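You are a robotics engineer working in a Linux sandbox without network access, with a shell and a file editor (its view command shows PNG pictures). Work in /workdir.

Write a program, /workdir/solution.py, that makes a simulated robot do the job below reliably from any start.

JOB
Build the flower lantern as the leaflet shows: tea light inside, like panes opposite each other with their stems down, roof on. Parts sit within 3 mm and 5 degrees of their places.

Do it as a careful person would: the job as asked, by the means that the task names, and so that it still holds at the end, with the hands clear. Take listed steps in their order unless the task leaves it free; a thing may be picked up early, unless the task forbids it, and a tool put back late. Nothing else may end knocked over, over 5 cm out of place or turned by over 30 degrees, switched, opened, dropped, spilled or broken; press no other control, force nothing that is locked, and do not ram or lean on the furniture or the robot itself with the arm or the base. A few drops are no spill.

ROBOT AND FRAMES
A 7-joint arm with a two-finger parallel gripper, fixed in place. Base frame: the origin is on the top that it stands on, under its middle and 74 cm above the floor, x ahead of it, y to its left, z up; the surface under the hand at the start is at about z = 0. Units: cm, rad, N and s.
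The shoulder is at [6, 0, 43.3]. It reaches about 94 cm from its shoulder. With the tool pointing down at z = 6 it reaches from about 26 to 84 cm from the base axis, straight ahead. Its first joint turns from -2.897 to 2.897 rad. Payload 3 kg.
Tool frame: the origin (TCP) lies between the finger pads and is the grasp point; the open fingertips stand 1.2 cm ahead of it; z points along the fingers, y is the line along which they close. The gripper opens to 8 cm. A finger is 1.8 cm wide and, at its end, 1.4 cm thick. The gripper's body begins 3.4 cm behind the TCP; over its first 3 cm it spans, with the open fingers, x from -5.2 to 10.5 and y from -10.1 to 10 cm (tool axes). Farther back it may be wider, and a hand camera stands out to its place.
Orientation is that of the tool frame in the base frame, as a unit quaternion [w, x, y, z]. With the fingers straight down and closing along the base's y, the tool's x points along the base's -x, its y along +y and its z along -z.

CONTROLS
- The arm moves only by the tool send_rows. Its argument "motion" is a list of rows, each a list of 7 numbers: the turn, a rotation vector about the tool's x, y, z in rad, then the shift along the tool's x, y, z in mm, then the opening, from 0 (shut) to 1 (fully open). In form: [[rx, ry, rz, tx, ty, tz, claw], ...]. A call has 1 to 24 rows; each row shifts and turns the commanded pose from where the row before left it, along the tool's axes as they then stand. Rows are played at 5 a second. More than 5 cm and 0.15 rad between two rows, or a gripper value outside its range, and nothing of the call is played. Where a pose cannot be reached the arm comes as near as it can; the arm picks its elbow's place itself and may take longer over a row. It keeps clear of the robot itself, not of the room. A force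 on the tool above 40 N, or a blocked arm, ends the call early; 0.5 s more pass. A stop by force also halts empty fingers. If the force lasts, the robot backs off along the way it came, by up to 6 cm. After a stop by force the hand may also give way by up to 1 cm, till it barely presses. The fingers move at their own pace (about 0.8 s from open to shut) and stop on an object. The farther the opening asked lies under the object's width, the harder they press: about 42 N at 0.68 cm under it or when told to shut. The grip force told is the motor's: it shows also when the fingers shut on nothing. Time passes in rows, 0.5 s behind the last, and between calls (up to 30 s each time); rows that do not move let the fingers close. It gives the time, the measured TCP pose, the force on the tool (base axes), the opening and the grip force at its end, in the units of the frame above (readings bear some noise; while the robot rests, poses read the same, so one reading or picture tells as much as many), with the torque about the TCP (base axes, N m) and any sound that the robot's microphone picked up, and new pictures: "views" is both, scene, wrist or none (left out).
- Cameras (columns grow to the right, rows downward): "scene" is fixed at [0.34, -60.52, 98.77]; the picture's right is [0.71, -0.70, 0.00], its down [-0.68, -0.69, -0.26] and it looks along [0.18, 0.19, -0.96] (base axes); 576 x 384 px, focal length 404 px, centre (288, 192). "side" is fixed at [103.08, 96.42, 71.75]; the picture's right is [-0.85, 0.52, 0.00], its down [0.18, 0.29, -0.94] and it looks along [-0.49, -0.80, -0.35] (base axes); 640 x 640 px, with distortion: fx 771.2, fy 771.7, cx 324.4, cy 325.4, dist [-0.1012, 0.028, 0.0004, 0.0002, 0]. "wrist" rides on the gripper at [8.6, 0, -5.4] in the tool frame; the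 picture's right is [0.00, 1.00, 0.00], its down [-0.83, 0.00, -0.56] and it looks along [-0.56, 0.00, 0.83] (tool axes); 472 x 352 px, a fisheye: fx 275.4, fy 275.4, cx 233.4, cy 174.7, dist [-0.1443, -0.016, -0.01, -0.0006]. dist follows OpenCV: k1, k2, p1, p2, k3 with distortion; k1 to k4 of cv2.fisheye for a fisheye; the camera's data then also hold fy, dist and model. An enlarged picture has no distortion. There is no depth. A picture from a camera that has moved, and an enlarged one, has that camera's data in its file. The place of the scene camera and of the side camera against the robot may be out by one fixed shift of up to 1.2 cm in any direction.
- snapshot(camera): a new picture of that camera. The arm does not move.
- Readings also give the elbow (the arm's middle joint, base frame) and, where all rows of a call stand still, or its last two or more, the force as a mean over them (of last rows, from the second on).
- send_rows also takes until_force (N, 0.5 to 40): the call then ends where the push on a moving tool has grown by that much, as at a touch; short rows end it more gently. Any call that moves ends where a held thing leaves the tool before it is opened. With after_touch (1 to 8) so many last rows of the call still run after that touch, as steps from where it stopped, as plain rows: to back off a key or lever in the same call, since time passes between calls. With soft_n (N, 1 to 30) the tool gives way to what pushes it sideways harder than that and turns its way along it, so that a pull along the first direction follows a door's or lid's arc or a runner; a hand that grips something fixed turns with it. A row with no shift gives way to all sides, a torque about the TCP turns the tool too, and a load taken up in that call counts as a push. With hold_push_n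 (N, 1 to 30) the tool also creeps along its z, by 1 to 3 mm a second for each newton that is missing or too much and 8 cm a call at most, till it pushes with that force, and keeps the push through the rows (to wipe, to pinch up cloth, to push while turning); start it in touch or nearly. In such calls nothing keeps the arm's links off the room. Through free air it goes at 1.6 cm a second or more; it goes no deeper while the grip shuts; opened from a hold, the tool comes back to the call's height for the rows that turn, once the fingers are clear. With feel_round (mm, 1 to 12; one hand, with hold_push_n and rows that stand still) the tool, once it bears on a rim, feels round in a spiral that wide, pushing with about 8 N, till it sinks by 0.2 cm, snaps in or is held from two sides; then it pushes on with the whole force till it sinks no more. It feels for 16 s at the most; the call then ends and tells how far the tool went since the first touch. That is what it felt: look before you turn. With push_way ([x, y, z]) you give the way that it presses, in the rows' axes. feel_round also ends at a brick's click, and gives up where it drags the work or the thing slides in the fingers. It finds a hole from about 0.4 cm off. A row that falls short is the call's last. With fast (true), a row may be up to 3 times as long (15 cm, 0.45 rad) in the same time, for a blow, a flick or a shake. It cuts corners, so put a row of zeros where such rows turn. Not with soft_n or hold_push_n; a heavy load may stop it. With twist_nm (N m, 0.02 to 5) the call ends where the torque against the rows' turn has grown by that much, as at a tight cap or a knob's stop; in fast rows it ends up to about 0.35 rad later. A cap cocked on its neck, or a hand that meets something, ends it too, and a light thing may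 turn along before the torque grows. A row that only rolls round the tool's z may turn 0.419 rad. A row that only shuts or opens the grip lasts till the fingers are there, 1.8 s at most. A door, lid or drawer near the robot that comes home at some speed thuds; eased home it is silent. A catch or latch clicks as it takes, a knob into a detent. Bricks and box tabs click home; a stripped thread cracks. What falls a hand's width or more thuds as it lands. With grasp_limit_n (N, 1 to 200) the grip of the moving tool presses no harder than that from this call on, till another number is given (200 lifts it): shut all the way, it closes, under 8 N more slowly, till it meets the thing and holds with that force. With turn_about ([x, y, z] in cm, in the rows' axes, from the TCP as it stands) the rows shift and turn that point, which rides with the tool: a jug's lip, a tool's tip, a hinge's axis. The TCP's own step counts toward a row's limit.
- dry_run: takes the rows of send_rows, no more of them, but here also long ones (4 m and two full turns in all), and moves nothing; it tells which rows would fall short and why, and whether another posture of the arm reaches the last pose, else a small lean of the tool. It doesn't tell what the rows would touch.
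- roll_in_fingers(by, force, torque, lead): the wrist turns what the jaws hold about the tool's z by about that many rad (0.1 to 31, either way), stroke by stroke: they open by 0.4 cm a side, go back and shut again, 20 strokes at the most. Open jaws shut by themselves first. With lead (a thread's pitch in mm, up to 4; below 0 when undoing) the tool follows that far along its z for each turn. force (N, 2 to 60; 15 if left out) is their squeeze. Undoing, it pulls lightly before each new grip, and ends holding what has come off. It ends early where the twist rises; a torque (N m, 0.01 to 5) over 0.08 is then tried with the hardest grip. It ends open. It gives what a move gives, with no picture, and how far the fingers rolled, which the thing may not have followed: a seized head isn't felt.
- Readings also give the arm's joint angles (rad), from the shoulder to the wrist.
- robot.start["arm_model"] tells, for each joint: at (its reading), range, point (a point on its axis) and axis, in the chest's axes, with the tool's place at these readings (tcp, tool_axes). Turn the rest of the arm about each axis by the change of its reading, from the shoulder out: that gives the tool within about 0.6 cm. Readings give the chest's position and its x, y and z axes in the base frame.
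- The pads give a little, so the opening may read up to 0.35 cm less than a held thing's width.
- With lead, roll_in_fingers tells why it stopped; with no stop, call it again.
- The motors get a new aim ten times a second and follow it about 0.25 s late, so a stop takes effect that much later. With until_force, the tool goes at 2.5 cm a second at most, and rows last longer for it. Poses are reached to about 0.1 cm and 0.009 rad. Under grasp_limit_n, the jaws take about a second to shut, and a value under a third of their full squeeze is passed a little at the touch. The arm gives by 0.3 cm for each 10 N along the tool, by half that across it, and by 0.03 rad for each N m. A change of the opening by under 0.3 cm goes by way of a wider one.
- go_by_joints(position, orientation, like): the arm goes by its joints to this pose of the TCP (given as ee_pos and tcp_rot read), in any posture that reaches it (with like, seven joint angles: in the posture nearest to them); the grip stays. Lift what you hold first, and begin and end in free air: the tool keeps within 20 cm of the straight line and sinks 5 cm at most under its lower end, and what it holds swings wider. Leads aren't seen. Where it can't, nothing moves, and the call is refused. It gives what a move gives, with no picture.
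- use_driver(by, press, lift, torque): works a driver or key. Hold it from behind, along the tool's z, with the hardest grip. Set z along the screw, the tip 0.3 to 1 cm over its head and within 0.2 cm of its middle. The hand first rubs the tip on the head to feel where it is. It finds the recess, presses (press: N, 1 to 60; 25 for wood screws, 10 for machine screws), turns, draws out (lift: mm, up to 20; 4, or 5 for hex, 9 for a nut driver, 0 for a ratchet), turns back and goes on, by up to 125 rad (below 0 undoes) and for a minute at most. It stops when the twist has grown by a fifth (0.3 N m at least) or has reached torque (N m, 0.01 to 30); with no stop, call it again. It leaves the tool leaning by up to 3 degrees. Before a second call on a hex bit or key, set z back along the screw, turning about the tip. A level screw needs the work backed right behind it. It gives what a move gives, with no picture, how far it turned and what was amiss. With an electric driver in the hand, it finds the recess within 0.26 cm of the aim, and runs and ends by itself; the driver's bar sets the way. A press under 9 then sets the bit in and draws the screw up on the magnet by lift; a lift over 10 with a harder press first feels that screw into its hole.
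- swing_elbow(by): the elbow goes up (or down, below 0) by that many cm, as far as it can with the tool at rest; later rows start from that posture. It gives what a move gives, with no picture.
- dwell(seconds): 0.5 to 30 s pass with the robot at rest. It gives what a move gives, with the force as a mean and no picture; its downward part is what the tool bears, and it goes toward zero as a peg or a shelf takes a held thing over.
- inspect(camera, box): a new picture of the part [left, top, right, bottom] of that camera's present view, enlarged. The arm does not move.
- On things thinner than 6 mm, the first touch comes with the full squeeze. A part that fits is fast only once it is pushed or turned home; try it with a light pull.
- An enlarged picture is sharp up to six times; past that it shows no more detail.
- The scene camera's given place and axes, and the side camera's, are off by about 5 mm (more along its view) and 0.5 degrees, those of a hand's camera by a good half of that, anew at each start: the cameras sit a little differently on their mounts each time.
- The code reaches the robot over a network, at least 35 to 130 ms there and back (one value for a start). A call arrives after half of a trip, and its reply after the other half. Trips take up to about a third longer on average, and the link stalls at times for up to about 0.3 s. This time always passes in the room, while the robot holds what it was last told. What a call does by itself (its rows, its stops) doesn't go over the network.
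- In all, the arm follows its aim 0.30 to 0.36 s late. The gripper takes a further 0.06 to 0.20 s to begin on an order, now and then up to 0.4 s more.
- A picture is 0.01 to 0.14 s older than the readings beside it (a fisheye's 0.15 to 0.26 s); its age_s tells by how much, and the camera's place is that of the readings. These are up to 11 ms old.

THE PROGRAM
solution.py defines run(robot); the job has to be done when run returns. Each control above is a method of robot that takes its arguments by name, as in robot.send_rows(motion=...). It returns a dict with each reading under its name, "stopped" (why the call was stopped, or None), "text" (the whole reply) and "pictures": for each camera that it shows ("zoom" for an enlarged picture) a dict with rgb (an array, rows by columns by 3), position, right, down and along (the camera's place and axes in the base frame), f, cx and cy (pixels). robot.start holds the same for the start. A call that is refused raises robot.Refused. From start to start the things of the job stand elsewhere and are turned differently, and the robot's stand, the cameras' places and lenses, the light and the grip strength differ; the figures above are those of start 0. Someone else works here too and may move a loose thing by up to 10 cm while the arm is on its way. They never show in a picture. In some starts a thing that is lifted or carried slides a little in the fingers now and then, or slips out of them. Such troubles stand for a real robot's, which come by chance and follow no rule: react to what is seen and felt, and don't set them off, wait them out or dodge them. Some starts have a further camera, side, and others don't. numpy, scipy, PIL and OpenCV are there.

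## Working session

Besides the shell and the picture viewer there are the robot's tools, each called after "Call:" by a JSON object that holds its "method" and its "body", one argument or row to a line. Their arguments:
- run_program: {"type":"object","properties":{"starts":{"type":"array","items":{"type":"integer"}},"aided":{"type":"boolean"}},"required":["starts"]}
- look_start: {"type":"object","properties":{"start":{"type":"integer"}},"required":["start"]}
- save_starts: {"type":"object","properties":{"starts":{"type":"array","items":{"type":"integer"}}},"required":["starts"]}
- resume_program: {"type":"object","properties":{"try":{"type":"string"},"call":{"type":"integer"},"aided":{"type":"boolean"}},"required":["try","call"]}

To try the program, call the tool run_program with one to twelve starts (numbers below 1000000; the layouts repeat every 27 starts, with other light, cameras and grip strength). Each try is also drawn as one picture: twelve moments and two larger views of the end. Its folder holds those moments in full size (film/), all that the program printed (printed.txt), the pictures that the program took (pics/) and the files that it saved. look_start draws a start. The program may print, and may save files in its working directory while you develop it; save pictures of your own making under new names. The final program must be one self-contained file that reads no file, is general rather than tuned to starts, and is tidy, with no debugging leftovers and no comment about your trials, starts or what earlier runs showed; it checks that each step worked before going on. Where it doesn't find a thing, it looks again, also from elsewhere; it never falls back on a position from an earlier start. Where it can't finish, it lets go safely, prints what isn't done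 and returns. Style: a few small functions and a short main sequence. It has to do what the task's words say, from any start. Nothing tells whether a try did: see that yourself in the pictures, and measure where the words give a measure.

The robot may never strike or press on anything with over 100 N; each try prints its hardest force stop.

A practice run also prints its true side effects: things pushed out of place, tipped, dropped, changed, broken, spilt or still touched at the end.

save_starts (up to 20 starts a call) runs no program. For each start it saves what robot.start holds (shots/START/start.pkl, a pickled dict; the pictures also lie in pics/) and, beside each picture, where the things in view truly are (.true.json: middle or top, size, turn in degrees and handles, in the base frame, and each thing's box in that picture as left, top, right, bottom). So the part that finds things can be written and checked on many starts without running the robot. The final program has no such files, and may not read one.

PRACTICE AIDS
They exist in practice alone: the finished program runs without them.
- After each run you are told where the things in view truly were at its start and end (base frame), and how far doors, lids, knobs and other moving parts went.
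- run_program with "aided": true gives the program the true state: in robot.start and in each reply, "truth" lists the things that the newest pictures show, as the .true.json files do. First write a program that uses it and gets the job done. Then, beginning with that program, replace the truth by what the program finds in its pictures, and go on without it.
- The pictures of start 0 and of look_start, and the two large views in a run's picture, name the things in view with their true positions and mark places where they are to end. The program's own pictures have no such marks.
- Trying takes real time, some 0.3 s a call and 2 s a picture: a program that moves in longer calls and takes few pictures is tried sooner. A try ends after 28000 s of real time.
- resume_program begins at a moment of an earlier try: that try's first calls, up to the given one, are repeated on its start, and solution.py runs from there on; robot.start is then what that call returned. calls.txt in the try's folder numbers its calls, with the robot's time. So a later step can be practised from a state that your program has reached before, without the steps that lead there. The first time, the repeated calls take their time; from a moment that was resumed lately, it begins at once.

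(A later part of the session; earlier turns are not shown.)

```bash
cd /workdir && cat src/f_job.py
```

```text
# ---------------------------------------------------------------- building

RISE = 4.4  # the hand pauses this far over a grip
SLIDES = [pose(z=-drop) for drop in np.arange(0, 3.1, 0.3)]


class Builder(Bench):
    """Picks parts up and sets them in their seats."""

    def __init__(self, robot):
        super().__init__(robot)
        self.calibrated, self.whim, self.origin, self.gripped = False, 0.0, None, None

    def plan_seat(self, in_hand, targets, near, skip=None):
        """The handiest of the (seat, pose) targets for a part held so: score, seat, pose and the posture above it."""
        boxes, plans = self.boxes(skip), [(-np.inf, None, None, None)]
        for lift, stages, cost in ((3.2, 3, 0), (1.6, 3, 0.1), (1.4, 6, 0.3)):
            for seat, T in targets:
                heights = [seat.depth + lift, *np.linspace(seat.depth, 0, stages)[1:]]
                way = [moved(self.base.place @ T, z=h) @ inv(in_hand) for h in heights]
                score, q = best_posture(way, boxes, np.zeros((0, 4)), near)
                plans.append((score - cost, seat, T, q))
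            if max(p[0] for p in plans) > 0.15:
                break
        return max(plans, key=lambda p: p[0])

    def plan_grip(self, part, targets):
        """The best grip with which the part can be both taken and set in, and the posture above it."""
        boxes, fingers, place, picks = self.boxes(part), finger_balls(part.kind.width + 1.7), part.upright(), []
        for grip, cost in part.kind.grips:
            score, q = best_posture([moved(place @ grip, z=RISE), place @ grip], boxes, fingers, self.arm.q)
            picks.append((score - cost + self.arm.rng.normal(0, self.whim), grip, q))
        plans = []
        for score, grip, q in sorted(picks, key=lambda p: -p[0]):
            if score == -np.inf or sum(p[0] > -np.inf for p in plans) >= 5:
                break
            plans.append((score + self.plan_seat(inv(grip), targets, q, part)[0], grip, q))
        score, grip, q = max(plans, key=lambda p: p[0], default=(-np.inf, None, None))
        if score == -np.inf:
            raise Trouble(f"the {part.kind.name} can't be gripped so that it can be set in")
        return grip, q

    def see_held(self):
        """Checks that the part is still in the fingers, and measures how it sits there."""
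        part, arm = self.held, self.arm
        if arm.width < part.kind.width / 2:
            raise Trouble(f"the {part.kind.name} has slipped out")
        part.place = arm.at @ self.gripped
        view, spread = self.picture(part), (0.15, 0.05, 0.1, 0.01, 0.03, 0.02)
        slides = [self.gripped @ slide @ inv(self.gripped) for slide in SLIDES]
        swings = [nudge([0, 0, 0, 0, turn, 0]) @ slide for turn in np.arange(-0.4, 0.41, 0.08) for slide in slides[::2]]
        if (self.locate(part, view, spread, slides + [self.in_hand @ inv(self.gripped)], arm.at)
                or self.locate(part, view, spread, swings, arm.at) > part.kind.plain + 0.12):
            self.in_hand = inv(arm.at) @ part.place
        part.place = arm.at @ self.in_hand

    def clasp(self, part, targets):
        """Goes over a part, measures it once more and shuts the fingers on it."""
        arm, kind = self.arm, part.kind
        grip, q = self.plan_grip(part, targets)
        arm.grip(kind.width + 1.7)
        arm.travel(q, self.boxes(), self.riders())
        arm.line(moved(part.place @ grip, z=RISE))
        view = self.picture(part)
        guesses = LEANS if kind in PANES else STAY
        if part in self.found:
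            guesses = STAY + [self.search(part, view, CLOSE_BY, part.place)]
        if not self.locate(part, view, (0.2, 0.2, 0, 0.003, 0.003, 0.03), guesses):
            raise Trouble(f"the {kind.name} isn't where it was")
        arm.line(moved(part.place @ grip, z=RISE - 0.7))
        if not arm.line(part.place @ grip, step=0.5, until_force=7):
            raise Trouble(f"the fingers don't get round the {kind.name}")
        if not kind.width * 0.6 < arm.grip(0) < kind.width + 0.3:
            arm.grip(kind.width + 1.7)
            raise Trouble(f"the fingers missed the {kind.name}")

    def pick(self, part, targets):
        """Lifts a part; one that slides down in the fingers is set back rather than carried by its very end."""
        arm = self.arm
        self.clasp(part, targets)
        self.take_away(part)
        self.held, self.origin = part, part.upright()
        hand = inv(part.place) @ arm.at
        self.in_hand = self.gripped = inv(hand @ pose(y=-hand[:2, 3] @ hand[:2, 1]))  # the fingers centre it
        arm.line(moved(arm.aim, *RISE * part.place[:3, 2]), step=0.7)
        self.see_held()
        if part.place[2, 3] < self.origin[2, 3] + RISE - 0.8:
            if self.lower(self.origin, STORE_DEPTH):
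                self.let_go()
                raise Trouble(f"the {part.kind.name} slid in the fingers and was set back")
            arm.line(moved(self.origin, z=RISE) @ inv(self.in_hand), step=0.7)
            self.see_held()

    def lower(self, T, depth):
        """Lowers the held part by feel into a seat that is so deep; tells whether it went home."""
        arm = self.arm

        def off():
            return (arm.at @ self.in_hand - T)[:3, 3]

        free = arm.line(moved(T, z=depth + 0.6) @ inv(self.in_hand), step=0.5, until_force=4)
        for _ in range(3):
            if free and np.linalg.norm(off()[:2]) > 0.04:
                free = arm.line(moved(arm.aim, *(-0.8 * off()[:2]), -0.1), until_force=4)
        free = free and arm.line(moved(arm.aim, z=depth - 0.6 - off()[2]), step=0.1, until_force=4, rest=2)
        if free and off()[2] > 1.2:
            free = arm.line(moved(arm.aim, z=0.7 - off()[2]), step=0.5, until_force=8, rest=2)
        free = free and arm.line(moved(arm.aim, z=-1.2 - off()[2]), step=0.1, until_force=5, rest=2)
        return not free and off()[2] < 0.25 + 0.04 * depth and arm.width > self.held.kind.width / 2

    def let_go(self):
        part, self.held = self.held, None
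        self.arm.grip(part.kind.width + 1.2)
        self.arm.line(moved(self.arm.aim, z=RISE + 0.6), step=1)

    def put(self, targets):
        """Sets the held part into one of the targets, looking anew and searching round it at each try; gives that."""
        arm, part, planned = self.arm, self.held, None
        for tries in range(20):
            while planned is None or np.linalg.norm(turn_of(inv(planned) @ self.in_hand)) > 0.08:
                planned = self.in_hand
                score, seat, T, q = self.plan_seat(planned, targets, arm.q)
                if score == -np.inf:
                    raise Trouble(f"the {part.kind.name}'s seat can't be reached")
                arm.travel(q, self.boxes(), self.riders())
                arm.rest()
                self.see_held()
            on_base = np.abs(T[:2, 3]).max() < BASE.half[0]
            if on_base and not self.locate(self.base, self.picture(self.base), STEADY, reaches=(8, 5, 3, 2)):
                raise Trouble("the base isn't where it was")
            reach, turn = 0.06 * np.sqrt(max(tries - 1, 0)), 2.4 * tries
            if self.lower(moved(self.base.place @ T, reach * np.cos(turn), reach * np.sin(turn)), seat.depth):
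                self.let_go()
                return seat, T
            arm.line(moved(arm.aim, z=max(1, seat.depth + 1.4 + T[2, 3] - (arm.at @ self.in_hand)[2, 3])), step=0.7)
            self.see_held()
        raise Trouble(f"the {part.kind.name} doesn't go in")

    def at_home(self, part, depth, view):
        """Whether a picture shows a part where it belongs in a seat that is so deep, rather than standing proud."""
        home, heights = part.place, [pose(z=h) for h in np.arange(0, min(depth, 3) + 0.1, 0.25)]
        seen = self.locate(part, view, SNUG, heights, reaches=(6, 4, 2, 2))
        miss, part.place = inv(home) @ part.place, home
        if part.kind in PANES:  # seen edge-on from afar, the empty grooves have much the same edges
            _, aside, above = (inv(home) @ view.camera)[:3, 3]
            seen = seen and (abs(aside) > 4 or above < 22)
        if part.kind is LIGHT:  # the empty ring has much the same edges, but is dark
            seen = seen and np.median(view.sample(view.smooth, view.project(carry(home, circle(1.2, 1.8))))) > (
                1.2 * np.median(view.sample(view.smooth, view.project(carry(home, circle(3.3, 0))))))
        return seen and np.linalg.norm(miss[:2, 3]) < 0.25 and miss[2, 3] < 0.35 and np.linalg.norm(miss[:2, 2]) < 0.06

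    def seated(self, kind, targets):
        """The seat among the targets in which such a part is seen at home, from here or else from other sides."""
        parts, first = {seat: Thing(kind, self.base.place @ T) for seat, T in targets}, yaw_of(self.arm.at)
        for look in range(4):
            if look:
                self.view_from(self.base.middle() + 7 * UP, 28, first + 1.9 * look + np.array([-1, -0.7, -0.4]))
            view = self.picture(*parts.values())
            for seat, part in parts.items():
                if self.at_home(part, seat.depth, view):
                    self.base.parts.append(part)
                    return seat

    def regroup(self, kind):
        """Backs off, notes whether the part is still held, looks at everything again and searches for a lost part."""
        arm = self.arm
        arm.rest()
        if self.held and arm.width < self.held.kind.width / 2:
            self.held = None
        if arm.at[2, 3] < 38:
            arm.line(moved(arm.aim, z=min(38 - arm.at[2, 3], 14) if self.found else 38 - arm.at[2, 3]), step=1.5)
        if self.held:
            self.see_held()
        if not self.calibrated:
            self.survey([self.base, self.leaflet])
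            self.calibrate()
            self.calibrated = True
        self.survey(self.found + self.missing)
        for store, part in ((self.holder, POST), (self.rack, FERN)):
            self.take_stock(store)
            if self.astray(part) > (part.fallen is kind.fallen):
                raise Trouble(f"not all parts in the {store.kind.name} are plain to see")
        if self.astray(kind):
            self.survey(self.found, [Thing(kind.fallen or kind)])

    def stand_up(self, part):
        """Stands a fallen post in the holder again, or a fallen pane in the rack."""
        store, stands, yaws, ends = ((self.holder, HOLES, SIDES, SIDES[::2]) if part.kind is FALLEN_POST else
                                     (self.rack, SLOTS, SIDES[1::2], SIDES[:1]))
        length, _, thickness = part.kind.half
        raised_up = pose(thickness, 0, length, R=spin(1, -QUARTER))
        free = [store.place @ T for T in stands
                if all(np.linalg.norm((t.place - store.place @ T)[:2, 3]) > 2 for t in store.parts)]
        seat = Seat([inv(self.base.place) @ T @ yaw @ raised_up @ end for T in free for yaw in yaws for end in ends],
                    STORE_DEPTH)
        if part is not self.held:
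            if part.kind is FALLEN_PANE:
                self.read_stem(part)
            self.pick(part, seat.targets())
        self.put(seat.targets())

    def install(self, kind, seats):
        """Brings a part of this kind into one of the seats, starting over after a trouble; gives that seat."""
        targets = [target for seat in seats for target in seat.targets()]
        for attempt in range(8):
            self.whim = 0.03 * attempt
            try:
                if attempt or not self.calibrated:
                    self.regroup(kind)
                for part in [t for t in self.found + [self.held] if t and t.kind is kind.fallen]:
                    self.stand_up(part)
                    raise Trouble(f"a {kind.name} had fallen over and was stood up again")
                if not self.held and not self.astray(kind):
                    if not self.loose(kind):
                        raise Trouble(f"no {kind.name} is to be seen")
                    self.pick(max(self.loose(kind), key=lambda t: np.linalg.norm(t.middle() - SHOULDER)), targets)
                seat = self.seated(kind, [self.put(targets)] if self.held else targets)
                if seat:
                    return seat
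                raise Trouble(f"the {kind.name} isn't seen in its seat")
            except (Trouble, self.robot.Refused) as trouble:
                print("Trouble:", trouble)
        raise Trouble(f"the {kind.name} isn't in its place")

    def leave(self):
        """Sets down what is still held where it came from, and takes the hand clear."""
        if self.held and self.arm.width > self.held.kind.width / 2:
            try:
                self.put(Seat([inv(self.base.place) @ self.origin], STORE_DEPTH).targets())
            except Trouble:
                if self.held:
                    self.arm.line(moved(self.arm.aim, z=-self.arm.at[2, 3]), step=0.3, until_force=4)
                    self.let_go()
        self.arm.line(moved(self.arm.aim, z=5))


def run(robot):
    builder, sockets = Builder(robot), list(SOCKETS)
    steps = [(LIGHT, [RING])] + [(POST, sockets)] * 4
    steps += [(FERN, [GROOVES[0]]), (FERN, [GROOVES[2]]), (DAISY, [GROOVES[1]]), (DAISY, [GROOVES[3]]), (ROOF, [TOP])]
    try:
        while steps:
            kind, seats = steps[0]
            seats.remove(builder.install(kind, seats))
            steps.pop(0)
        print("The lantern is built.")
    except Trouble as trouble:
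        print(f"Not finished, as {trouble}. Still to set in:", ", ".join(kind.name for kind, _ in steps))
    builder.leave()
```

```bash
cd /workdir && cat src/e_bench.py
```

```text
# ---------------------------------------------------------------- seeing what is where

CROWDED = (pose(z=13.5), (200, 200, 13.5))  # the space in which things may stand
LOW = (pose(z=7), (200, 200, 7))  # and that in which small ones may
FLAT = (0.4, 0.4, 0, 0, 0, 0.04)  # how far a fit may shift and turn a thing, along and about its x, y and z
ROUGH = (0.4, 0.4, 0.4, 0, 0, 0.04)
TILTED = (0.2, 0.2, 0, 0.015, 0.015, 0.03)
SNUG = (0.15, 0.15, 0.08, 0.01, 0.01, 0.03)
STEADY = (0.1, 0.1, 0, 0, 0, 0.01)
STAY = [np.eye(4)]
LEANS = [pose(y=0.045 * k, R=spin(0, 0.035 * k)) for k in (0, -1, 1, -2, 2, -3, 3)]  # of a pane in its slot
NEARBY = np.array([pose(x, y, 0, yaw) for x in np.linspace(-3, 3, 21) for y in np.linspace(-3, 3, 21)
                   for yaw in np.linspace(-0.16, 0.16, 9)])
CLOSE_BY = np.array([pose(x, y, 0, yaw) for x in np.linspace(-1.2, 1.2, 31) for y in np.linspace(-1.2, 1.2, 31)
                     for yaw in np.linspace(-0.04, 0.04, 5)])
TOUR = [(0, 42), (0, 60), (0.55, 52), (-0.55, 52), (0.9, 36), (-0.9, 36), (1.2, 55), (-1.2, 55),
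        (0.25, 34), (-0.25, 34), (1.8, 42), (-1.8, 42)]  # where to look from: bearing and distance from the shoulder


def azimuth(point):
    return np.arctan2(point[1], point[0] - SHOULDER[0])


def lookout(angle, radius):
    return np.array([SHOULDER[0] + radius * np.cos(angle), radius * np.sin(angle), 0])


class Bench:
    """The things on the table as they were last seen, and the ways to look at them."""

    def __init__(self, robot):
        self.robot, self.arm, self.lens = robot, Arm(robot), robot.start["pictures"]["wrist"]
        self.mount = inv(self.arm.at) @ View(self.lens).camera
        self.base, self.leaflet = Thing(BASE), Thing(LEAFLET)
        self.holder = Thing(HOLDER, parts=[Thing(POST, hole) for hole in HOLES])
        self.rack = Thing(RACK, parts=[Thing(FERN, slot) for slot in SLOTS])
        self.missing = [self.leaflet, self.base, self.rack, self.holder, Thing(ROOF), Thing(LIGHT)]
        self.found, self.bearing = [], azimuth(self.arm.at[:, 3])
        self.held, self.in_hand = None, None

    def things(self):
        return [thing for whole in self.found for thing in whole.family()]

    def loose(self, *kinds):
        return [t for t in self.things() if t.kind in kinds and t not in self.base.parts]

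    def astray(self, kind):
        """How many parts of a sort, standing or fallen, are neither in sight nor held."""
        sort = kind.fallen or kind
        return sort.count - sum(sort in (t.kind, t.kind.fallen) for t in self.things() + [self.held] if t)

    def take_away(self, part):
        for group in [self.found] + [whole.parts for whole in self.found]:
            if part in group:
                group.remove(part)

    def boxes(self, skip=None):
        return [box for t in self.things() if t is not skip for box in t.boxes()]

    def riders(self):
        """Spheres round the fingers and what they hold."""
        if self.held is None:
            return finger_balls(self.arm.opening)
        spheres = self.held.kind.spheres()
        spheres[:, :3] = carry(self.in_hand, spheres[:, :3])
        return np.vstack([finger_balls(self.arm.width), spheres])

    def hiders(self, thing):
        """The shapes that may stand between the camera and a thing."""
        shapes = [(t.kind.shape, t.place) for t in self.things() if t not in thing.family()]
        if self.held not in (None, thing):
            shapes.append((self.held.kind.shape, self.arm.at @ self.in_hand))
        return shapes + [(hand_shape(self.arm.width), self.arm.at)]

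    def view_from(self, point, distance, yaws, leans=(0, 0.3, -0.3), boxes=None):
        """Brings the hand's camera to a distance from a point, with the handiest of these yaws and leans."""
        boxes, riders, options = boxes or self.boxes(), self.riders(), []
        for yaw in yaws:
            for lean in leans:
                T = hand_down(0, 0, 0, yaw, lean)
                T[:3, 3] = point - carry(T @ self.mount, [0, -0.1 * distance, distance])
                if hand_gap(T, boxes, riders) > 2:
                    score, q = best_posture([T], boxes, riders, self.arm.q)
                    beyond = max(hand_outreach(T) - max(ROOM, np.hypot(*point[:2]) + 10), 0)
                    options.append((score - 0.1 * abs(lean - leans[0]) - 0.03 * beyond, q))
        score, q = max(options, key=lambda o: o[0], default=(-np.inf, None))
        if score == -np.inf:
            if distance > 55:
                raise Trouble("there is no place to look from")
            return self.view_from(point, distance + 6, yaws, leans, boxes)
        self.arm.travel(q, boxes, riders)
        self.arm.rest()

    def picture(self, *things):
        """A new picture of the hand's camera, enlarged on the things if they are small in it."""
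        wide = View(self.lens, self.arm.at @ self.mount)
        surroundings = [t.middle() + circle(5.5, 0, 12) @ wide.camera[:3, :3].T for t in things]
        pixels = wide.project(np.vstack([np.zeros((0, 3))] + surroundings + [t.outline() for t in things]))
        pixels = pixels[wide.shows(pixels, -50)]
        if len(pixels) and np.ptp(pixels, axis=0).max() < 320:
            box = np.r_[np.clip(pixels.min(0) - 14, 0, wide.size - 60), np.clip(pixels.max(0) + 14, 60, wide.size)]
            reply = self.robot.inspect(camera="wrist", box=box.astype(int).tolist())
            return View(reply["pictures"]["zoom"], wide.camera)
        return View(self.robot.snapshot(camera="wrist")["pictures"]["wrist"], wide.camera)

    def search(self, thing, view, moves, pivot):
        """Of many moves about a pivot, the one after which a thing's edges show best in a picture."""
        edges = edges_in_sight(view, thing.shapes(), self.hiders(thing))
        return moves[clearest(view, *edges, pivot @ moves @ inv(pivot))]

    def locate(self, thing, view, spread, guesses=STAY, pivot=None, reaches=(12, 8, 5, 3, 2, 2)):
        """Fits a thing's edges to a picture, from each guessed move about the pivot.

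        The first guess is favoured. If the thing is plainly there, moves it to where it is seen and gives the share
        of its edges that show, else 0."""
        hiders, pivot = self.hiders(thing), thing.place if pivot is None else pivot
        free = np.eye(6)[np.flatnonzero(spread)]

        def fit_from(guess):
            first = pivot @ guess @ inv(pivot)

            def move(x):
                return pivot @ guess @ nudge(x @ free) @ inv(pivot @ guess)

            edges = edges_in_sight(view, [(shape, first @ T) for shape, T in thing.shapes()], hiders)
            x, share = fit([(view, *edges, move)], free @ spread, reaches)
            return share, move(x) @ first

        fits = [fit_from(guess) for guess in guesses]
        share, move = max(fits, key=lambda f: f[0] + 0.06 * (f is fits[0] and f[0] >= thing.kind.plain))
        thing.share = share  # DEV
        if share < thing.kind.plain:
            return 0.0
        thing.move(move)
        return share

    def in_view(self, thing, view):
        return in_sight(view, thing.outline(), self.hiders(thing)).mean() > 0.65

    def colour_match(self, thing, view):
        """How well the picture shows a thing's colours where it is thought to be (0 to 1)."""
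        hiders, match = thing.shapes() + self.hiders(thing), []
        for name, points in thing.kind.spots.items():
            points = carry(thing.place, points)
            points = points[in_sight(view, points, hiders)]
            match += [likeness(view.sample(view.tones, view.project(points)), name).mean()] if len(points) else []
        return min(match, default=0)

    def confirm(self, thing, rough, wide):
        """Whether a wide and an enlarged picture show a thing's colours and edges near this rough place."""
        before = thing.place
        turn = wrap(yaw_of(rough) - yaw_of(before), 2 * np.pi / thing.kind.turns)
        thing.move(pose(*rough[:3, 3], yaw_of(before) + turn) @ inv(before))
        if self.in_view(thing, wide):
            guesses = self.search(thing, wide, NEARBY, rough) @ thing.kind.echoes
            if (self.locate(thing, wide, ROUGH, guesses, rough, (4, 3, 2, 2))
                    and self.in_view(thing, wide) and self.colour_match(thing, wide) > thing.kind.vivid
                    and self.locate(thing, self.picture(thing), ROUGH)):
                thing.move(pose(z=-thing.place[2, 3]))
                return True
        thing.move(before @ inv(thing.place))
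        return False

    def survey(self, sought, lost=()):
        """Finds the things anew from high above, from ever more places while a sought or a lost one is missing."""
        known = [t for t in self.found if t.kind not in (FALLEN_POST, FALLEN_PANE)]
        boxes = self.boxes() + [LOW] if self.leaflet in known else [CROWDED]
        self.found = [t for t in known if t is self.leaflet]
        self.missing = [t for t in known if t is not self.leaflet] + self.missing
        lookouts = [lookout(self.bearing + turn + self.arm.rng.uniform(-0.1, 0.1), radius) for turn, radius in TOUR]
        for spot in (p for p in lookouts if abs(azimuth(p)) < 2.1):
            self.view_from(spot, 50, azimuth(spot) + np.arange(-2, 3) * 0.6, (0.6,), boxes)
            wide, boxes = self.picture(), [CROWDED]
            if self.leaflet in self.found:
                self.confirm(self.leaflet, self.leaflet.place, wide)
            for thing in self.missing + [t for t in lost if t not in self.found]:
                last_place = [thing.place] * (thing in known)
                if any(self.confirm(thing, place, wide)
                       for place in chain(last_place, likely_places(wide, thing.kind, self.boxes() + MOUNT[2:]))):
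                    self.missing = [t for t in self.missing if t is not thing]
                    self.found.append(thing)
            if not set(sought) & set(self.missing) and set(lost) <= set(self.found):
                break
        if self.found:
            self.bearing = azimuth(np.mean([t.middle() for t in self.found], 0))
        for thing in set(sought) & set(self.missing):
            raise Trouble(f"the {thing.kind.name} isn't to be seen")

    def calibrate(self):
        """Measures how the camera sits on the hand, and the base's place, from three sides of the base."""
        base, shots, first = self.base, [], yaw_of(self.arm.at)

        def shift(x):
            return base.place @ pose(x[6], x[7], 0, x[8]) @ inv(base.place)

        for k in range(3):
            self.view_from(base.middle(), 26, first + k * 2.1 + np.array([0, 0.35, -0.35]), boxes=self.boxes() + [LOW])
            view = self.picture(base)
            shots.append((view, *edges_in_sight(view, base.shapes(), self.hiders(base)),
                          lambda x, camera=view.camera: camera @ inv(camera @ nudge(x[:6])) @ shift(x)))
        x, share = fit(shots, [0.3] * 3 + [0.006] * 3 + [0.3, 0.3, 0.03], (36, 30, 24, 18, 12, 8, 5, 3, 2, 2))
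        if share < 0.7:
            raise Trouble("the base isn't where it was")
        self.mount = self.mount @ nudge(x[:6])
        base.move(shift(x))

    def read_flower(self, pane, view):
        """Tells a fern pane from a daisy pane by the colours on its face; False if the picture leaves it open."""
        points = carry(pane.place, [(x, 0, z) for x in np.linspace(-2.6, 2.6, 14) for z in np.linspace(1, 9.6, 22)])
        points = points[in_sight(view, points, self.hiders(pane))]
        if len(points) < 60 or abs((inv(pane.place) @ view.camera)[1, 3]) < 4:
            return False
        tones = view.sample(view.tones, view.project(points))
        green, pink = likeness(tones, "green").mean(), likeness(tones, "pink").mean()
        pane.kind = FERN if green > pink else DAISY
        return max(green, pink) > 1.6 * min(green, pink)

    def read_grooves(self, post, view):
        """Turns a post's frame to its grooves, which show as notches in its top; False if they aren't plain."""
        patch, notches = rectangle(0.09, 0.12, POST_LENGTH, 0.68), []
        for side in SIDES:
            points = carry(post.place @ side, [patch + [0, y, 0] for y in (0, -0.56, 0.56)])
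            if not in_sight(view, points.reshape(-1, 3), self.hiders(post)).all():
                return False
            middle, *corners = view.sample(view.smooth, view.project(points))
            notches.append(min(np.linalg.norm(middle - corner.mean(0), axis=1).mean() for corner in corners))
        pairs = np.minimum(notches, np.roll(notches, -1))
        post.place = post.place @ SIDES[pairs.argmax()]
        return pairs.max() > 0.2 + 1.5 * np.roll(notches, -pairs.argmax())[2:].max()

    def take_stock(self, store):
        """Looks closely at the posts' holder or the panes' rack: what stands in it, and how it is turned."""
        kinds, stands = ((POST,), HOLES) if store is self.holder else (PANES, SLOTS)
        read = self.read_grooves if store is self.holder else self.read_flower
        yaws = np.pi / 6 * np.array([2, 3, 4, 8, 9, 10] + [0, 6] * (store is self.holder))
        yaws += yaw_of(store.place) + self.arm.rng.uniform(-0.15, 0.15)
        taken, unseen = len(stands) - len(store.parts) - self.astray(kinds[0]), []
        for look in range(3 if taken < 4 else 0):
            self.view_from(store.middle() + 6 * UP, 28, yaws, boxes=self.boxes() + [LOW])
            view = self.picture(store)
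            yaws = [y for y in yaws if abs(wrap(y - yaw_of(self.arm.at))) > 1] or yaws
            if look == 0:
                if not self.locate(store, view, FLAT, STAY + [self.search(store, view, CLOSE_BY, store.place)]):
                    raise Trouble(f"the {store.kind.name} isn't where it was")
                store.parts = [Thing(kinds[0], store.place @ stand) for stand in stands]
                unseen = list(store.parts)
            for part in list(unseen):
                if self.locate(part, view, TILTED, LEANS if part.kind in PANES else STAY) and read(part, view):
                    unseen.remove(part)
            if len(unseen) <= taken:
                break
        store.parts = [part for part in store.parts if part not in unseen]

    def read_stem(self, pane):
        """Turns a fallen pane's frame so that its x runs from the stem to the top."""
        self.view_from(pane.middle(), 26, azimuth(pane.middle()) + np.arange(10) * 0.63, (0.6, 0.3), self.boxes() + [LOW])
        view = self.picture(pane)
        if not self.locate(pane, view, FLAT):
            raise Trouble("the fallen pane isn't where it was")
```

```bash
cd /workdir && cat src/c_see.py
```

```text
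# ---------------------------------------------------------------- pictures

class View:
    """A picture with its lens and the pose (camera) of the camera that took it."""

    def __init__(self, picture, camera=None):
        self.picture, self.f = picture, picture["f"]
        axes = np.column_stack([picture["right"], picture["down"], picture["along"]])
        given = pose(*picture["position"], R=Rotation.from_matrix(axes).as_matrix())
        self.camera = given if camera is None else camera
        self.rgb = np.asarray(picture["rgb"], np.float32)
        self.size = np.array(self.rgb.shape[1::-1])
        self.smooth = cv2.GaussianBlur(np.sqrt(self.rgb + 8), (0, 0), 0.8)

    def project(self, points):
        """Pixels of points in the base frame; those out of the lens's sight come out far off the picture."""
        p = self.picture
        x, y, z = np.moveaxis(carry(inv(self.camera), points), -1, 0)
        radius = np.hypot(x, y) + 1e-9
        angle = np.arctan2(radius, z)
        k = p.get("dist", np.zeros(5))
        if p.get("model") == "fisheye":
            bent, widest = angle * np.polyval([*k[3::-1], 1], angle ** 2), 1.15
        else:
            r = np.tan(np.minimum(angle, 1.4))
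            bent, widest = r * np.polyval([k[4], k[1], k[0], 1], r ** 2), 1.3
        scale = np.where(angle < widest, bent, 50.0) / radius
        return np.stack([p["f"] * x * scale + p["cx"], p.get("fy", p["f"]) * y * scale + p["cy"]], -1)

    def shows(self, pixels, border=2):
        return ((pixels > border) & (pixels < self.size - border)).all(-1)

    def sample(self, image, pixels):
        flat = (pixels - 0.5).astype(np.float32).reshape(-1, 2)
        rows = -(-len(flat) // 1000)
        padded = np.resize(flat, (rows, 1000, 2))
        values = cv2.remap(image, padded, None, cv2.INTER_LINEAR, borderMode=cv2.BORDER_REPLICATE)
        return values.reshape(rows * 1000, -1)[:len(flat)].reshape(pixels.shape[:-1] + image.shape[2:])

    @cached_property
    def tones(self):
        """For each pixel: brightness, red over green and green over blue against the table's white, and roughness."""
        log = np.log(cv2.GaussianBlur(self.rgb, (0, 0), 0.7) + 6)
        tones = np.dstack([log.mean(2), log[..., 0] - log[..., 1], log[..., 1] - log[..., 2]])
        grey = tones[(np.abs(tones[..., 1:]) < 0.15).all(2) & (tones[..., 0] > 3)]
        white = np.median(grey[grey[:, 0] >= np.median(grey[:, 0])], 0) if len(grey) else 0
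        slope = np.hypot(*np.gradient(cv2.GaussianBlur(tones[..., 0], (0, 0), 0.7)))
        return np.dstack([tones - white, slope / (slope + 0.015)]).astype(np.float32)


# ---------------------------------------------------------------- rough search by colour

# Each tone's middle and spread in the four measures of View.tones.
TONES = {"pale": ((0.0, 0.0, 0.0, 0), (0.6, 0.07, 0.09, 9)),
         "bare": ((0.0, 0.0, 0.0, 0), (0.8, 0.06, 0.07, 0.55)),
         "rim": ((-0.15, 0.01, 0.02, 0.8), (0.6, 0.06, 0.08, 0.35)),
         "flame": ((-0.2, 0.06, 0.2, 0), (0.5, 0.08, 0.14, 9)),
         "slate": ((-0.95, -0.05, -0.07, 0), (0.55, 0.08, 0.08, 9)),
         "ink": ((-1.2, 0.0, 0.0, 0), (0.6, 0.1, 0.1, 9)),
         "wood": ((-0.55, 0.18, 0.29, 0), (0.8, 0.12, 0.15, 9)),
         "copper": ((-0.7, 0.48, 0.5, 0), (0.9, 0.2, 0.3, 9)),
         "green": ((-0.9, -0.12, 0.3, 0), (1.2, 0.16, 0.25, 9)),
         "pink": ((-0.8, 0.45, -0.03, 0), (1.2, 0.35, 0.15, 9))}
CELL = 0.5
GROUND = np.stack(np.meshgrid(np.arange(-40, 105, CELL), np.arange(-100, 100, CELL), [0.0], indexing="ij"), -1)[:, :, 0]


def likeness(tones, name):
    middle, spread = np.float32(TONES[name])
    return np.exp(-(((tones - middle) / spread) ** 2).sum(-1))


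def spot_scores(view, spots, yaws):
    """How well a pattern of coloured spots matches the picture, for each yaw and each place on the table."""
    scores = np.ones((len(yaws),) + GROUND.shape[:2], np.float32)
    for name, points in spots.items():
        layers, image = {}, likeness(view.tones, name)
        for z in set(points[:, 2]):
            pixels = view.project(GROUND + z * UP)
            layers[z] = np.where(view.shows(pixels), view.sample(image, pixels), np.float32(0.15))
        for score, yaw in zip(scores, yaws):
            shifts = np.rint(carry(pose(yaw=yaw), points)[:, :2] / -CELL).astype(int)
            score *= sum(np.roll(layers[z], s, (0, 1)) for s, z in zip(shifts, points[:, 2])) / len(points)
    return scores.reshape(len(yaws), -1)


def likely_places(view, kind, taken, count=4):
    """The poses on the table, outside the boxes that are taken, at which a kind's colours match the picture best."""
    yaws, points = np.arange(0, 2 * np.pi / kind.turns - 0.01, 0.1), GROUND.reshape(-1, 3)
    scores = spot_scores(view, kind.spots, yaws)
    best = scores.max(0) * (box_gaps(points[:, None] + UP, 0, taken).min(1) > 0.7 * min(kind.half[:2]))
    for _ in range(count):
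        i = best.argmax()
        yield pose(*points[i], yaws[scores[:, i].argmax()])
        best[np.linalg.norm(points - points[i], axis=1) < 5] = 0


# ---------------------------------------------------------------- shapes and their edges

def rectangle(a, b, z, x=0.0, y=0.0):
    return np.array([[x + a, y + b, z], [x - a, y + b, z], [x - a, y - b, z], [x + a, y - b, z]])


def circle(radius, z, n=36):
    t = np.arange(n) * 2 * np.pi / n
    return np.column_stack([radius * np.cos(t), radius * np.sin(t), np.full(n, z)])


def loop(corners):
    return list(zip(corners, np.roll(corners, -1, 0)))


def prism(low, high):
    return loop(low) + loop(high) + list(zip(low, high))


def solid(low, high):
    """Outward planes (normal, distance) of the convex body between two outlines, drawn in a little."""
    normals = np.vstack([np.cross(np.roll(low, -1, 0) - low, high - low), -UP, UP])
    normals /= np.linalg.norm(normals, axis=1)[:, None]
    return normals, (normals * np.vstack([low, low[0], high[0]])).sum(1) - 0.03


def hidden(eye, points, solids):
    """Which points lie behind or in one of the convex solids, as seen from the eye."""
    out = np.zeros(len(points), bool)
    for normals, distances in solids:
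        rate, gap = (points - eye) @ normals.T, distances - normals @ eye
        t = gap / np.where(np.abs(rate) < 1e-9, 1e-9, rate)
        out |= np.maximum(np.where(rate <= -1e-9, t, 0).max(1), 0) < np.minimum(np.where(rate > -1e-9, t, 1).min(1), 1)
    return out


def dots(edges, spacing):
    """Rows of (point, direction) along some edges."""
    rows = [np.zeros((0, 6))]
    for a, b in edges:
        length = np.linalg.norm(b - a)
        n = max(1, int(length / spacing))
        rows.append(np.hstack([np.linspace(a, b, n + 2)[1:-1], np.tile((b - a) / length, (n, 1))]))
    return np.vstack(rows)


class Shape:
    """The solids that a part is made of, and points along its edges; the fine ones count only from close by."""

    def __init__(self, solids, plain, fine=np.zeros((0, 6))):
        self.solids, self.fine = solids, np.arange(len(plain) + len(fine)) >= len(plain)
        self.points, self.along = np.hsplit(np.vstack([plain, fine]), 2)


def in_sight(view, points, others):
    """Which points the picture shows, past the other (shape, pose) pairs."""
    seen = view.shows(view.project(points), 3)
    for shape, T in others:
        seen &= ~hidden(carry(inv(T), view.camera[:3, 3]), carry(inv(T), points), shape.solids)
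    return seen


def edges_in_sight(view, shapes, others):
    """Of these (shape, pose) pairs, the edge points that the picture shows, and their directions."""
    points = np.vstack([carry(T, shape.points) for shape, T in shapes])
    along = np.vstack([shape.along @ T[:3, :3].T for shape, T in shapes])
    close = np.linalg.norm(points - view.camera[:3, 3], axis=1) < 21
    seen = in_sight(view, points, shapes + others) & (close | ~np.concatenate([shape.fine for shape, _ in shapes]))
    return points[seen], along[seen]


def across(view, points, along):
    """The pixels of edge points, and the picture's directions along and across their edges."""
    pixels = view.project(points)
    tangent = view.project(points + 0.05 * along) - pixels
    tangent /= np.linalg.norm(tangent, axis=-1, keepdims=True) + 1e-6
    return pixels, tangent, tangent[..., ::-1] * [1, -1]


def clearest(view, points, along, moves):
    """Which of many moves lays some edge points on the picture's clearest edges."""
    if not len(points):
        return 0
    stride, turns = len(points) // 160 + 1, moves[:, :3, :3].transpose(0, 2, 1)
    pixels, _, normal = across(view, points[::stride] @ turns + moves[:, None, :3, 3], along[::stride] @ turns)
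    contrast = ((view.sample(view.smooth, pixels + normal) - view.sample(view.smooth, pixels - normal)) ** 2).sum(-1)
    return (contrast / (contrast + 0.6)).sum(1).argmax()


def edges_near(view, points, along, reach):
    """The picture's edges that run along each edge point, within reach (pixels): offsets and contrasts (0: none)."""
    pixels, tangent, normal = across(view, points, along)
    steps = np.arange(-2 * reach - 1, 2 * reach + 2) / 2
    strips = [view.sample(view.smooth, (pixels + s * tangent)[:, None] + steps[:, None] * normal[:, None])
              for s in (-1.5, 0, 1.5)]
    contrast = np.linalg.norm(sum(strips)[:, 2:] - sum(strips)[:, :-2], axis=-1) / 3
    aslant = np.linalg.norm(strips[2] - strips[0], axis=-1)[:, 2:-2] / 3
    left, mid, right = contrast[:, :-2], contrast[:, 1:-1], contrast[:, 2:]
    offsets = steps[2:-2] + 0.25 * np.clip((right - left) / np.maximum(2 * mid - left - right, 1e-6), -1, 1)
    return offsets, np.where((mid >= left) & (mid > right), np.maximum(mid - 1.2 * aslant, 0), 0)


def match_edges(view, points, along, reach):
    """For each edge point, the nearest clear edge of the picture within reach (pixels): place, normal, strength."""
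    pixels, _, normal = across(view, points, along)
    offsets, contrast = edges_near(view, points, along, reach)
    strength = contrast ** 2 / (contrast ** 2 + 0.2 ** 2)
    best = np.arange(len(points)), (strength * np.exp(-(offsets / reach) ** 2)).argmax(1)
    return pixels + offsets[best][:, None] * normal, normal, strength[best]


def share_shown(view, points, along):
    """The share of some edge points that lie on an edge of the picture."""
    offsets, contrast = edges_near(view, points, along, 4)
    slack = np.maximum(1.3, 0.075 * view.f / np.linalg.norm(points - view.camera[:3, 3], axis=1, keepdims=True))
    return (contrast ** 2 / (contrast ** 2 + 0.1 ** 2) * (np.abs(offsets) < slack)).max(1).mean()


def fit(shots, spread, reaches):
    """Finds the numbers, each within about its spread of 0, with which edges come to lie on the pictures' edges.

    A shot is (view, edge points, their directions, move), where move(numbers) tells how the points move.
    Gives the numbers and the share of the points that found their edge."""
    spread, x = np.asarray(spread, float), np.zeros(len(spread))
    if min(len(points) for _, points, _, _ in shots) < 15:
        return x, 0.0

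    def placed():
        return [(view, carry(move(x), points), along @ move(x)[:3, :3].T) for view, points, along, move in shots]

    for reach in reaches:
        target, normal, strength = map(np.concatenate, zip(*[match_edges(*shot, reach) for shot in placed()]))

        def misses(numbers):
            pixels = np.vstack([view.project(carry(move(numbers), points)) for view, points, _, move in shots])
            return ((pixels - target) * normal).sum(1)

        miss, step = misses(x), np.zeros(len(x))
        slope = np.column_stack([(misses(x + 1e-3 * s) - miss) / 1e-3 for s in np.diag(spread)])
        for scale in (1, 0.5, 0.25, 0.25):
            weight = 0.1 * strength / (1 + ((miss + slope @ step) / (scale * reach)) ** 2) ** 2
            step = -np.linalg.solve(slope.T * weight @ slope + np.eye(len(x)), slope.T * weight @ miss + x / spread)
        x = x + step * spread
    return x, np.mean([share_shown(*shot) for shot in placed()])
```

```bash
cd /workdir && cat src/a_kin.py src/b_arm.py
```

```text
"""Builds the flower lantern: tea light, four posts, two fern panes, two daisy panes, roof.

The hand's camera finds each thing by its colours and measures it by its edges. Each part is gripped from above,
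measured again in the fingers, carried on a clear path, lowered into its seat by feel and checked in a picture.
After a trouble the robot looks at the whole table anew and takes the step again. Units: cm, rad, N.
"""
from dataclasses import dataclass
from functools import cached_property
from itertools import chain

import cv2
import numpy as np
from scipy.spatial.transform import Rotation

UP = np.array([0.0, 0.0, 1.0])
QUARTER = np.pi / 2


# ---------------------------------------------------------------- poses

def spin(axis, angle):
    """Rotation matrices about x (0), y (1) or z (2) for an array of angles."""
    angle = np.asarray(angle, float)
    i, j = (axis + 1) % 3, (axis + 2) % 3
    R = np.zeros(angle.shape + (3, 3))
    R[..., axis, axis] = 1
    R[..., i, i] = R[..., j, j] = np.cos(angle)
    R[..., j, i] = np.sin(angle)
    R[..., i, j] = -np.sin(angle)
    return R


def pose(x=0.0, y=0.0, z=0.0, yaw=0.0, R=None):
    T = np.eye(4)
    T[:3, :3] = spin(2, yaw) if R is None else R
    T[:3, 3] = x, y, z
    return T


def hand_down(x, y, z, yaw, lean=0.0):
    """Tool pose with the fingers down and the camera toward yaw; lean raises the camera's side."""
    return pose(x, y, z, R=spin(2, yaw) @ spin(0, np.pi) @ spin(1, lean))


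def moved(T, x=0.0, y=0.0, z=0.0):
    return pose(x, y, z) @ T


def nudge(step):
    """Small pose change from a shift and a rotation vector."""
    return pose(*step[:3], R=Rotation.from_rotvec(step[3:]).as_matrix())


def turn_of(R):
    return Rotation.from_matrix(R[:3, :3]).as_rotvec()


def carry(T, points):
    return np.asarray(points, float) @ T[:3, :3].T + T[:3, 3]


def yaw_of(T):
    return np.arctan2(T[1, 0], T[0, 0])


def wrap(angle, period=2 * np.pi):
    return (angle + period / 2) % period - period / 2


inv = np.linalg.inv


# ---------------------------------------------------------------- the arm's geometry

SHOULDER = np.array([6.0, 0.0, 43.3])
UPPER_ARM = np.array([8.25, 0.0, 31.6])
FOREARM = np.array([-8.25, 0.0, 38.4])
WRIST = np.array([-8.8, 0.0, 20.7])
LIMITS = np.array([[-2.86, 2.86], [-1.72, 1.72], [-2.86, 2.86], [0.55, 3.03],
                   [-2.86, 2.86], [-0.57, 3.12], [-3.64, 2.07]])


def link_frames(q):
    """Axes and origins of the seven links, for rows of joint angles."""
    R, p, frames = np.eye(3), np.broadcast_to(SHOULDER, (len(q), 3)), []
    for i, offset in enumerate((None, None, None, UPPER_ARM, FOREARM, None, WRIST)):
        if offset is not None:
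            p = p + R @ offset
        R = R @ spin(1 if i % 2 else 2, q[:, i])
        frames.append((R, p))
    return frames


def tool_at(q):
    R, p = link_frames(np.array([q]))[-1]
    return pose(*p[0], R=R[0])


def postures(T, step=0.06):
    """The joint solutions for a tool pose, in steps of the last joint's angle; in finer steps where they are few."""
    roll = np.arange(-3.55, 2.0, step)
    R6 = T[:3, :3] @ spin(2, -roll)
    reach = T[:3, 3] - R6 @ WRIST - SHOULDER
    a, b = np.linalg.norm(UPPER_ARM), np.linalg.norm(FOREARM)
    found = []
    with np.errstate(invalid="ignore"):
        q4 = np.arccos(((reach ** 2).sum(1) - a * a - b * b) / (2 * a * b))
        q4 += np.arcsin(UPPER_ARM[0] / a) - np.arcsin(FOREARM[0] / b)
        v4 = spin(1, -q4) @ UPPER_ARM + FOREARM
        v6 = np.einsum("nji,nj->ni", R6, reach)
        for side in (1, -1):
            q6 = side * np.arccos(v4[:, 2] / np.hypot(v6[:, 0], v6[:, 2])) - np.arctan2(v6[:, 0], v6[:, 2])
            q6 = wrap(q6 - 1.3) + 1.3
            v5 = np.einsum("nij,nj->ni", spin(1, q6), v6)
            q5 = wrap(np.arctan2(0, v4[:, 0]) - np.arctan2(v5[:, 1], v5[:, 0]))
            R3 = R6 @ spin(1, -q6) @ spin(2, -q5) @ spin(1, -q4)
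            for s in (1, -1):
                found.append(np.stack([np.arctan2(s * R3[:, 1, 2], s * R3[:, 0, 2]), s * np.arccos(R3[:, 2, 2]),
                                       np.arctan2(s * R3[:, 2, 1], -s * R3[:, 2, 0]), q4, q5, q6, roll], 1))
    q = np.concatenate(found)
    q = q[limit_margin(q) > 0]
    return q if len(q) >= 30 or step < 0.02 else postures(T, step / 5)


def limit_margin(q):
    return np.minimum(q - LIMITS[:, 0], LIMITS[:, 1] - q).min(-1)


def balls(start, end, radius, n):
    return np.column_stack([np.linspace(start, end, n), np.full(n, radius)])


COLUMN = np.vstack([balls((6, 0, 16), (6, 0, 43), 6.2, 8), balls((-3, 0, 14), (5, 0, 12), 7.5, 3)])
LINK_BALLS = {1: balls((0, -6, 0), (0, 6, 0), 6.0, 3),
              2: balls((0, 0, 8), (0, 0, 24), 6.0, 4),
              3: np.vstack([balls((0, -6, 0), (0, 6, 0), 6.0, 3), balls((-8.25, 0, 8), (-8.25, 0, 17), 6.0, 3)]),
              4: np.vstack([balls((0, 8, -18), (0, 8, -6), 3.0, 4), balls((0, 6, 0), (0, 0, 0), 5.0, 3)]),
              5: balls((-8.8, 0, -4), (-8.8, 0, 8), 4.6, 4)}
HAND_BALLS = np.vstack([balls((x, -8.3, z), (x, 8.3, z), 1.9, 7) for x in (-1.3, 1.3) for z in (-5.3, -8.5)]
                       + [balls((-3.5, 0, -5.2), (-3.5, 0, -11), 1.8, 3), balls((3, 0, -10), (8, 0, -7.5), 1.5, 3),
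                          balls((9.2, -1, -6.3), (9.2, 1, -6.3), 2.4, 2)])
SELF_GAP = 3.2  # the robot keeps this far from itself, as these spheres measure it


def finger_balls(opening):
    return np.array([[0, s * (opening / 2 + out), z, r]
                     for s in (1, -1) for out, z, r in ((0.7, 0.4, 0.9), (1.2, -2.0, 1.2))])


def arm_balls(q, riders=None):
    """Spheres (centre, radius) that cover each moving link; the riders go with the tool."""
    frames = link_frames(q)
    parts = dict(LINK_BALLS)
    parts[6] = HAND_BALLS if riders is None else np.vstack([HAND_BALLS, riders])
    return {i: (np.einsum("nij,kj->nki", frames[i][0], b[:, :3]) + frames[i][1][:, None], b[:, 3])
            for i, b in parts.items()}


def self_clearance(spheres):
    n = len(spheres[1][0])
    column = (np.broadcast_to(COLUMN[:, :3], (n, len(COLUMN), 3)), COLUMN[:, 3])
    gap = np.full(n, np.inf)
    for i, others in ((4, (column, spheres[1])), (5, (column, spheres[1], spheres[2])),
                      (6, (column, spheres[1], spheres[2], spheres[3]))):
        centres, radii = spheres[i]
        for c, r in others:
            d = np.linalg.norm(centres[:, :, None] - c[:, None], axis=-1) - radii[:, None] - r
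            gap = np.minimum(gap, d.min((1, 2)))
    return gap


def box_gaps(centres, radii, boxes):
    """For each row of spheres, its gap to each of the boxes, which are given as (pose, half sizes)."""
    gaps = []
    for T, half in boxes:
        d = np.abs((centres - T[:3, 3]) @ T[:3, :3]) - half
        gaps.append((np.linalg.norm(np.maximum(d, 0), axis=-1) + np.minimum(d.max(-1), 0) - radii).min(1))
    return np.column_stack(gaps)


MOUNT = [(pose(-2.5, 4.2, 8.5), np.array([17.6, 16.9, 1.5])), (pose(-17, 17, 70), np.array([3.0, 3.0, 60.0])),
         (pose(0, 0, 3.5), np.array([9.5, 9.5, 3.5]))]


# ---------------------------------------------------------------- planning

class Trouble(Exception):
    """A step didn't work."""


ROOM, FAR = 66.0, 86.0  # beyond ROOM from its foot the arm may meet a wall, and beyond FAR that is likely


def outreach(centres, radii):
    return (np.hypot(centres[..., 0], centres[..., 1]) + radii).max(-1)


def hand_outreach(T):
    return outreach(carry(T, HAND_BALLS[:, :3]), HAND_BALLS[:, 3])


def gaps(q, boxes, riders=None, links=(3, 4, 5, 6)):
    """For rows of joint angles: the arm's outreach, and its gaps (cm) to itself, the table, its mount and each box."""
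    spheres = arm_balls(q, riders)
    centres = np.concatenate([spheres[i][0] for i in links], 1)
    radii = np.concatenate([spheres[i][1] for i in links])
    own, table = self_clearance(spheres) - SELF_GAP, (centres[..., 2] - radii).min(1)
    return outreach(centres, radii), np.column_stack([own, table, box_gaps(centres, radii, MOUNT + boxes)])


def hand_gap(T, boxes, riders):
    """Least gap (cm) of the hand to the table, and of the hand and what rides with it to the boxes."""
    spheres = np.vstack([HAND_BALLS, riders])
    centres = carry(T, spheres[:, :3])
    table = (centres[:, 2] - spheres[:, 3])[:len(HAND_BALLS)].min()
    return min(box_gaps(centres[None], spheres[:, 3], MOUNT + boxes).min(), table)


def best_posture(way, boxes, riders, near):
    """The posture for the first pose of a short way that leaves most room along it, with a score (-inf: none)."""
    gap = min(hand_gap(T, boxes, riders) for T in way)
    if gap < 0.4:
        return -np.inf, None
    first = q = postures(way[0])
    margin = np.full(len(q), np.inf)
    for T in way:
        options = postures(T)
        if not len(options) or not len(q):
            return -np.inf, None
        jumps = np.linalg.norm(q[:, None] - options, axis=-1)
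        q = options[jumps.argmin(1)]
        free = np.minimum(limit_margin(q), gaps(q, boxes, links=(3, 4, 5))[1].min(1) / 12)
        margin = np.minimum(margin, np.where(jumps.min(1) < 0.7, free, -1))
    score = np.minimum(margin, 0.2) + 0.1 * np.minimum(margin, 0.6) + 0.04 * min(gap, 2.5)
    score -= 0.015 * np.linalg.norm(first - near, axis=1) + 0.02 * np.abs(first[:, 2])
    score -= 0.04 * max(hand_outreach(way[0]) - FAR, 0)
    score[margin < 0.02] = -np.inf
    return score.max(), first[score.argmax()]


def between(a, b, step=0.04):
    return np.linspace(a, b, int(np.abs(b - a).max() / step) + 2)


def raised(q, height):
    options = np.vstack([postures(moved(tool_at(q), z=height)), q + 9])
    return options[np.linalg.norm(options - q, axis=1).argmin()]


def path_length(path):
    q = np.vstack([between(a, b, 0.2) for a, b in zip(path, path[1:])])
    tips = link_frames(q)[-1][1]
    return np.linalg.norm(np.diff(tips, axis=0), axis=1).sum() + 5 * np.linalg.norm(np.diff(q, axis=0), axis=1).sum()


def joint_path(start, goal, boxes, riders, rng, gap=3.5):
    """Postures that lead to the goal along clear straight lines in joint space: over the top, else by RRT-connect."""
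    ends = np.array([start, goal])
    end_reach, end_gaps = gaps(ends, boxes, riders)

    def free(q):
        reach, found = gaps(q, boxes, riders)
        away = np.linalg.norm(q[:, None] - ends, axis=-1, keepdims=True)
        need = np.minimum(end_gaps - 0.4 + 3 * away, gap - 1 + away).min(1)
        return reach.max() < max(ROOM, *end_reach) + 2 and (found >= np.minimum(need, gap)).all()

    def clear(a, b):
        q = between(a, b)
        return limit_margin(b) > -0.02 and all(free(q[k::3]) for k in (1, 0, 2) if len(q) > k)

    def shorten(path):
        reach = next(j for j in range(len(path) - 1, 0, -1) if j == 1 or clear(path[0], path[j]))
        return path[:1] + (shorten(path[reach:]) if reach < len(path) - 1 else path[-1:])

    def ladder(q):
        tree = [[q]]
        for height in (4, 4, 5, 7):
            up = raised(tree[-1][-1], height)
            tree += [tree[-1] + [up]] * bool(clear(tree[-1][-1], up))
        return tree

    def grow(tree, target, stride):
        branch = min(tree, key=lambda c: np.linalg.norm(c[-1] - target))
        q = branch[-1] + (target - branch[-1]) * min(1, stride / (np.linalg.norm(target - branch[-1]) + 1e-9))
        if clear(branch[-1], q):
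            tree.append(branch + [q])
            return tree[-1]

    if clear(start, goal):
        return [goal]
    trees = ladder(start), ladder(goal)
    found = [a + b[::-1] for a in trees[0] for b in trees[1] if clear(a[-1], b[-1])]
    for n in range(0 if found else 2000):
        target = start + (goal - start) * rng.random() + rng.normal(0, 0.25 + n / 1500, 7)
        ours = grow(trees[n % 2], np.clip(target, LIMITS[:, 0] + 0.05, LIMITS[:, 1] - 0.05), rng.uniform(0.2, 1.5))
        theirs = ours and grow(trees[1 - n % 2], ours[-1], np.inf)
        if theirs:
            path = ours + theirs[-2::-1]
            found.append(shorten(path[::-1] if n % 2 else path))
        if len(found) >= 8 or found and n > 200:
            break
    if not found:
        raise Trouble("there is no clear path")
    return shorten(min(found, key=path_length))[1:]


# ---------------------------------------------------------------- moving

class Arm:
    """The robot, with the pose that it was last told (aim) and the pose that it reads (at)."""

    def __init__(self, robot):
        self.robot, self.opening, self.rng = robot, 8.0, np.random.default_rng(0)
        self.read(robot.start)
        self.aim = self.at

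    def read(self, reply):
        self.reply, self.q, self.width = reply, np.array(reply["joint angles"]), reply["width"]
        self.at = pose(*reply["ee_pos"], R=Rotation.from_quat(np.roll(reply["tcp_rot"], -1)).as_matrix())
        self.force = np.array(reply["contact_force"])
        return reply

    def send(self, rows, **options):
        """Play rows of (turn, shift in cm); tells whether they ran to their end."""
        for i in range(0, len(rows), 24):
            motion = [[*map(float, r[:3]), *map(float, 10 * r[3:]), self.opening / 8] for r in rows[i:i + 24]]
            reply = self.read(self.robot.send_rows(motion=motion, **options))
            if reply["stopped"] or "out of reach" in reply["text"]:
                self.aim = self.at
                return False
        return True

    def line(self, T, step=2.0, rest=1, **options):
        """Go straight to a pose, by step cm a row; tells whether it got there without a stop."""
        turn, shift, R = turn_of(inv(self.aim) @ T), T[:3, 3] - self.aim[:3, 3], self.aim[:3, :3]
        n = int(max(np.linalg.norm(shift) / step, np.linalg.norm(turn) / 0.1)) + 1
        rows = [np.r_[turn / n, shift / n @ R @ Rotation.from_rotvec(turn * i / n).as_matrix()] for i in range(n)]
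        self.aim = T
        return self.send(rows + [np.zeros(6)] * rest, **options)

    def rest(self):
        self.read(self.robot.dwell(seconds=0.5))

    def grip(self, opening):
        self.opening = min(opening, 8.0)
        self.send([np.zeros(6)] * (1 if opening else 3))
        return self.width

    def by_joints(self, q):
        """Go by the joints to a posture; a refused move is made in two halves."""
        T = tool_at(q)
        turn = np.roll(Rotation.from_matrix(T[:3, :3]).as_quat(), 1)
        try:
            self.read(self.robot.go_by_joints(position=T[:3, 3].tolist(), orientation=turn.tolist(), like=q.tolist()))
        except self.robot.Refused:
            if np.abs(q - self.q).max() < 0.3:
                raise Trouble("the arm finds no way there")
            self.by_joints((self.q + q) / 2)
            return self.by_joints(q)
        self.aim = T
        if self.reply["stopped"]:
            self.aim = self.at
            raise Trouble(f"the arm was stopped on its way ({self.reply['stopped']})")

    def travel(self, goal, boxes, riders):
        """Go to a posture on a clear path."""
        for q in joint_path(self.q, goal, boxes, riders, self.rng):
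            for via in between(self.q, q, 1.2)[1:]:
                self.by_joints(via)
```

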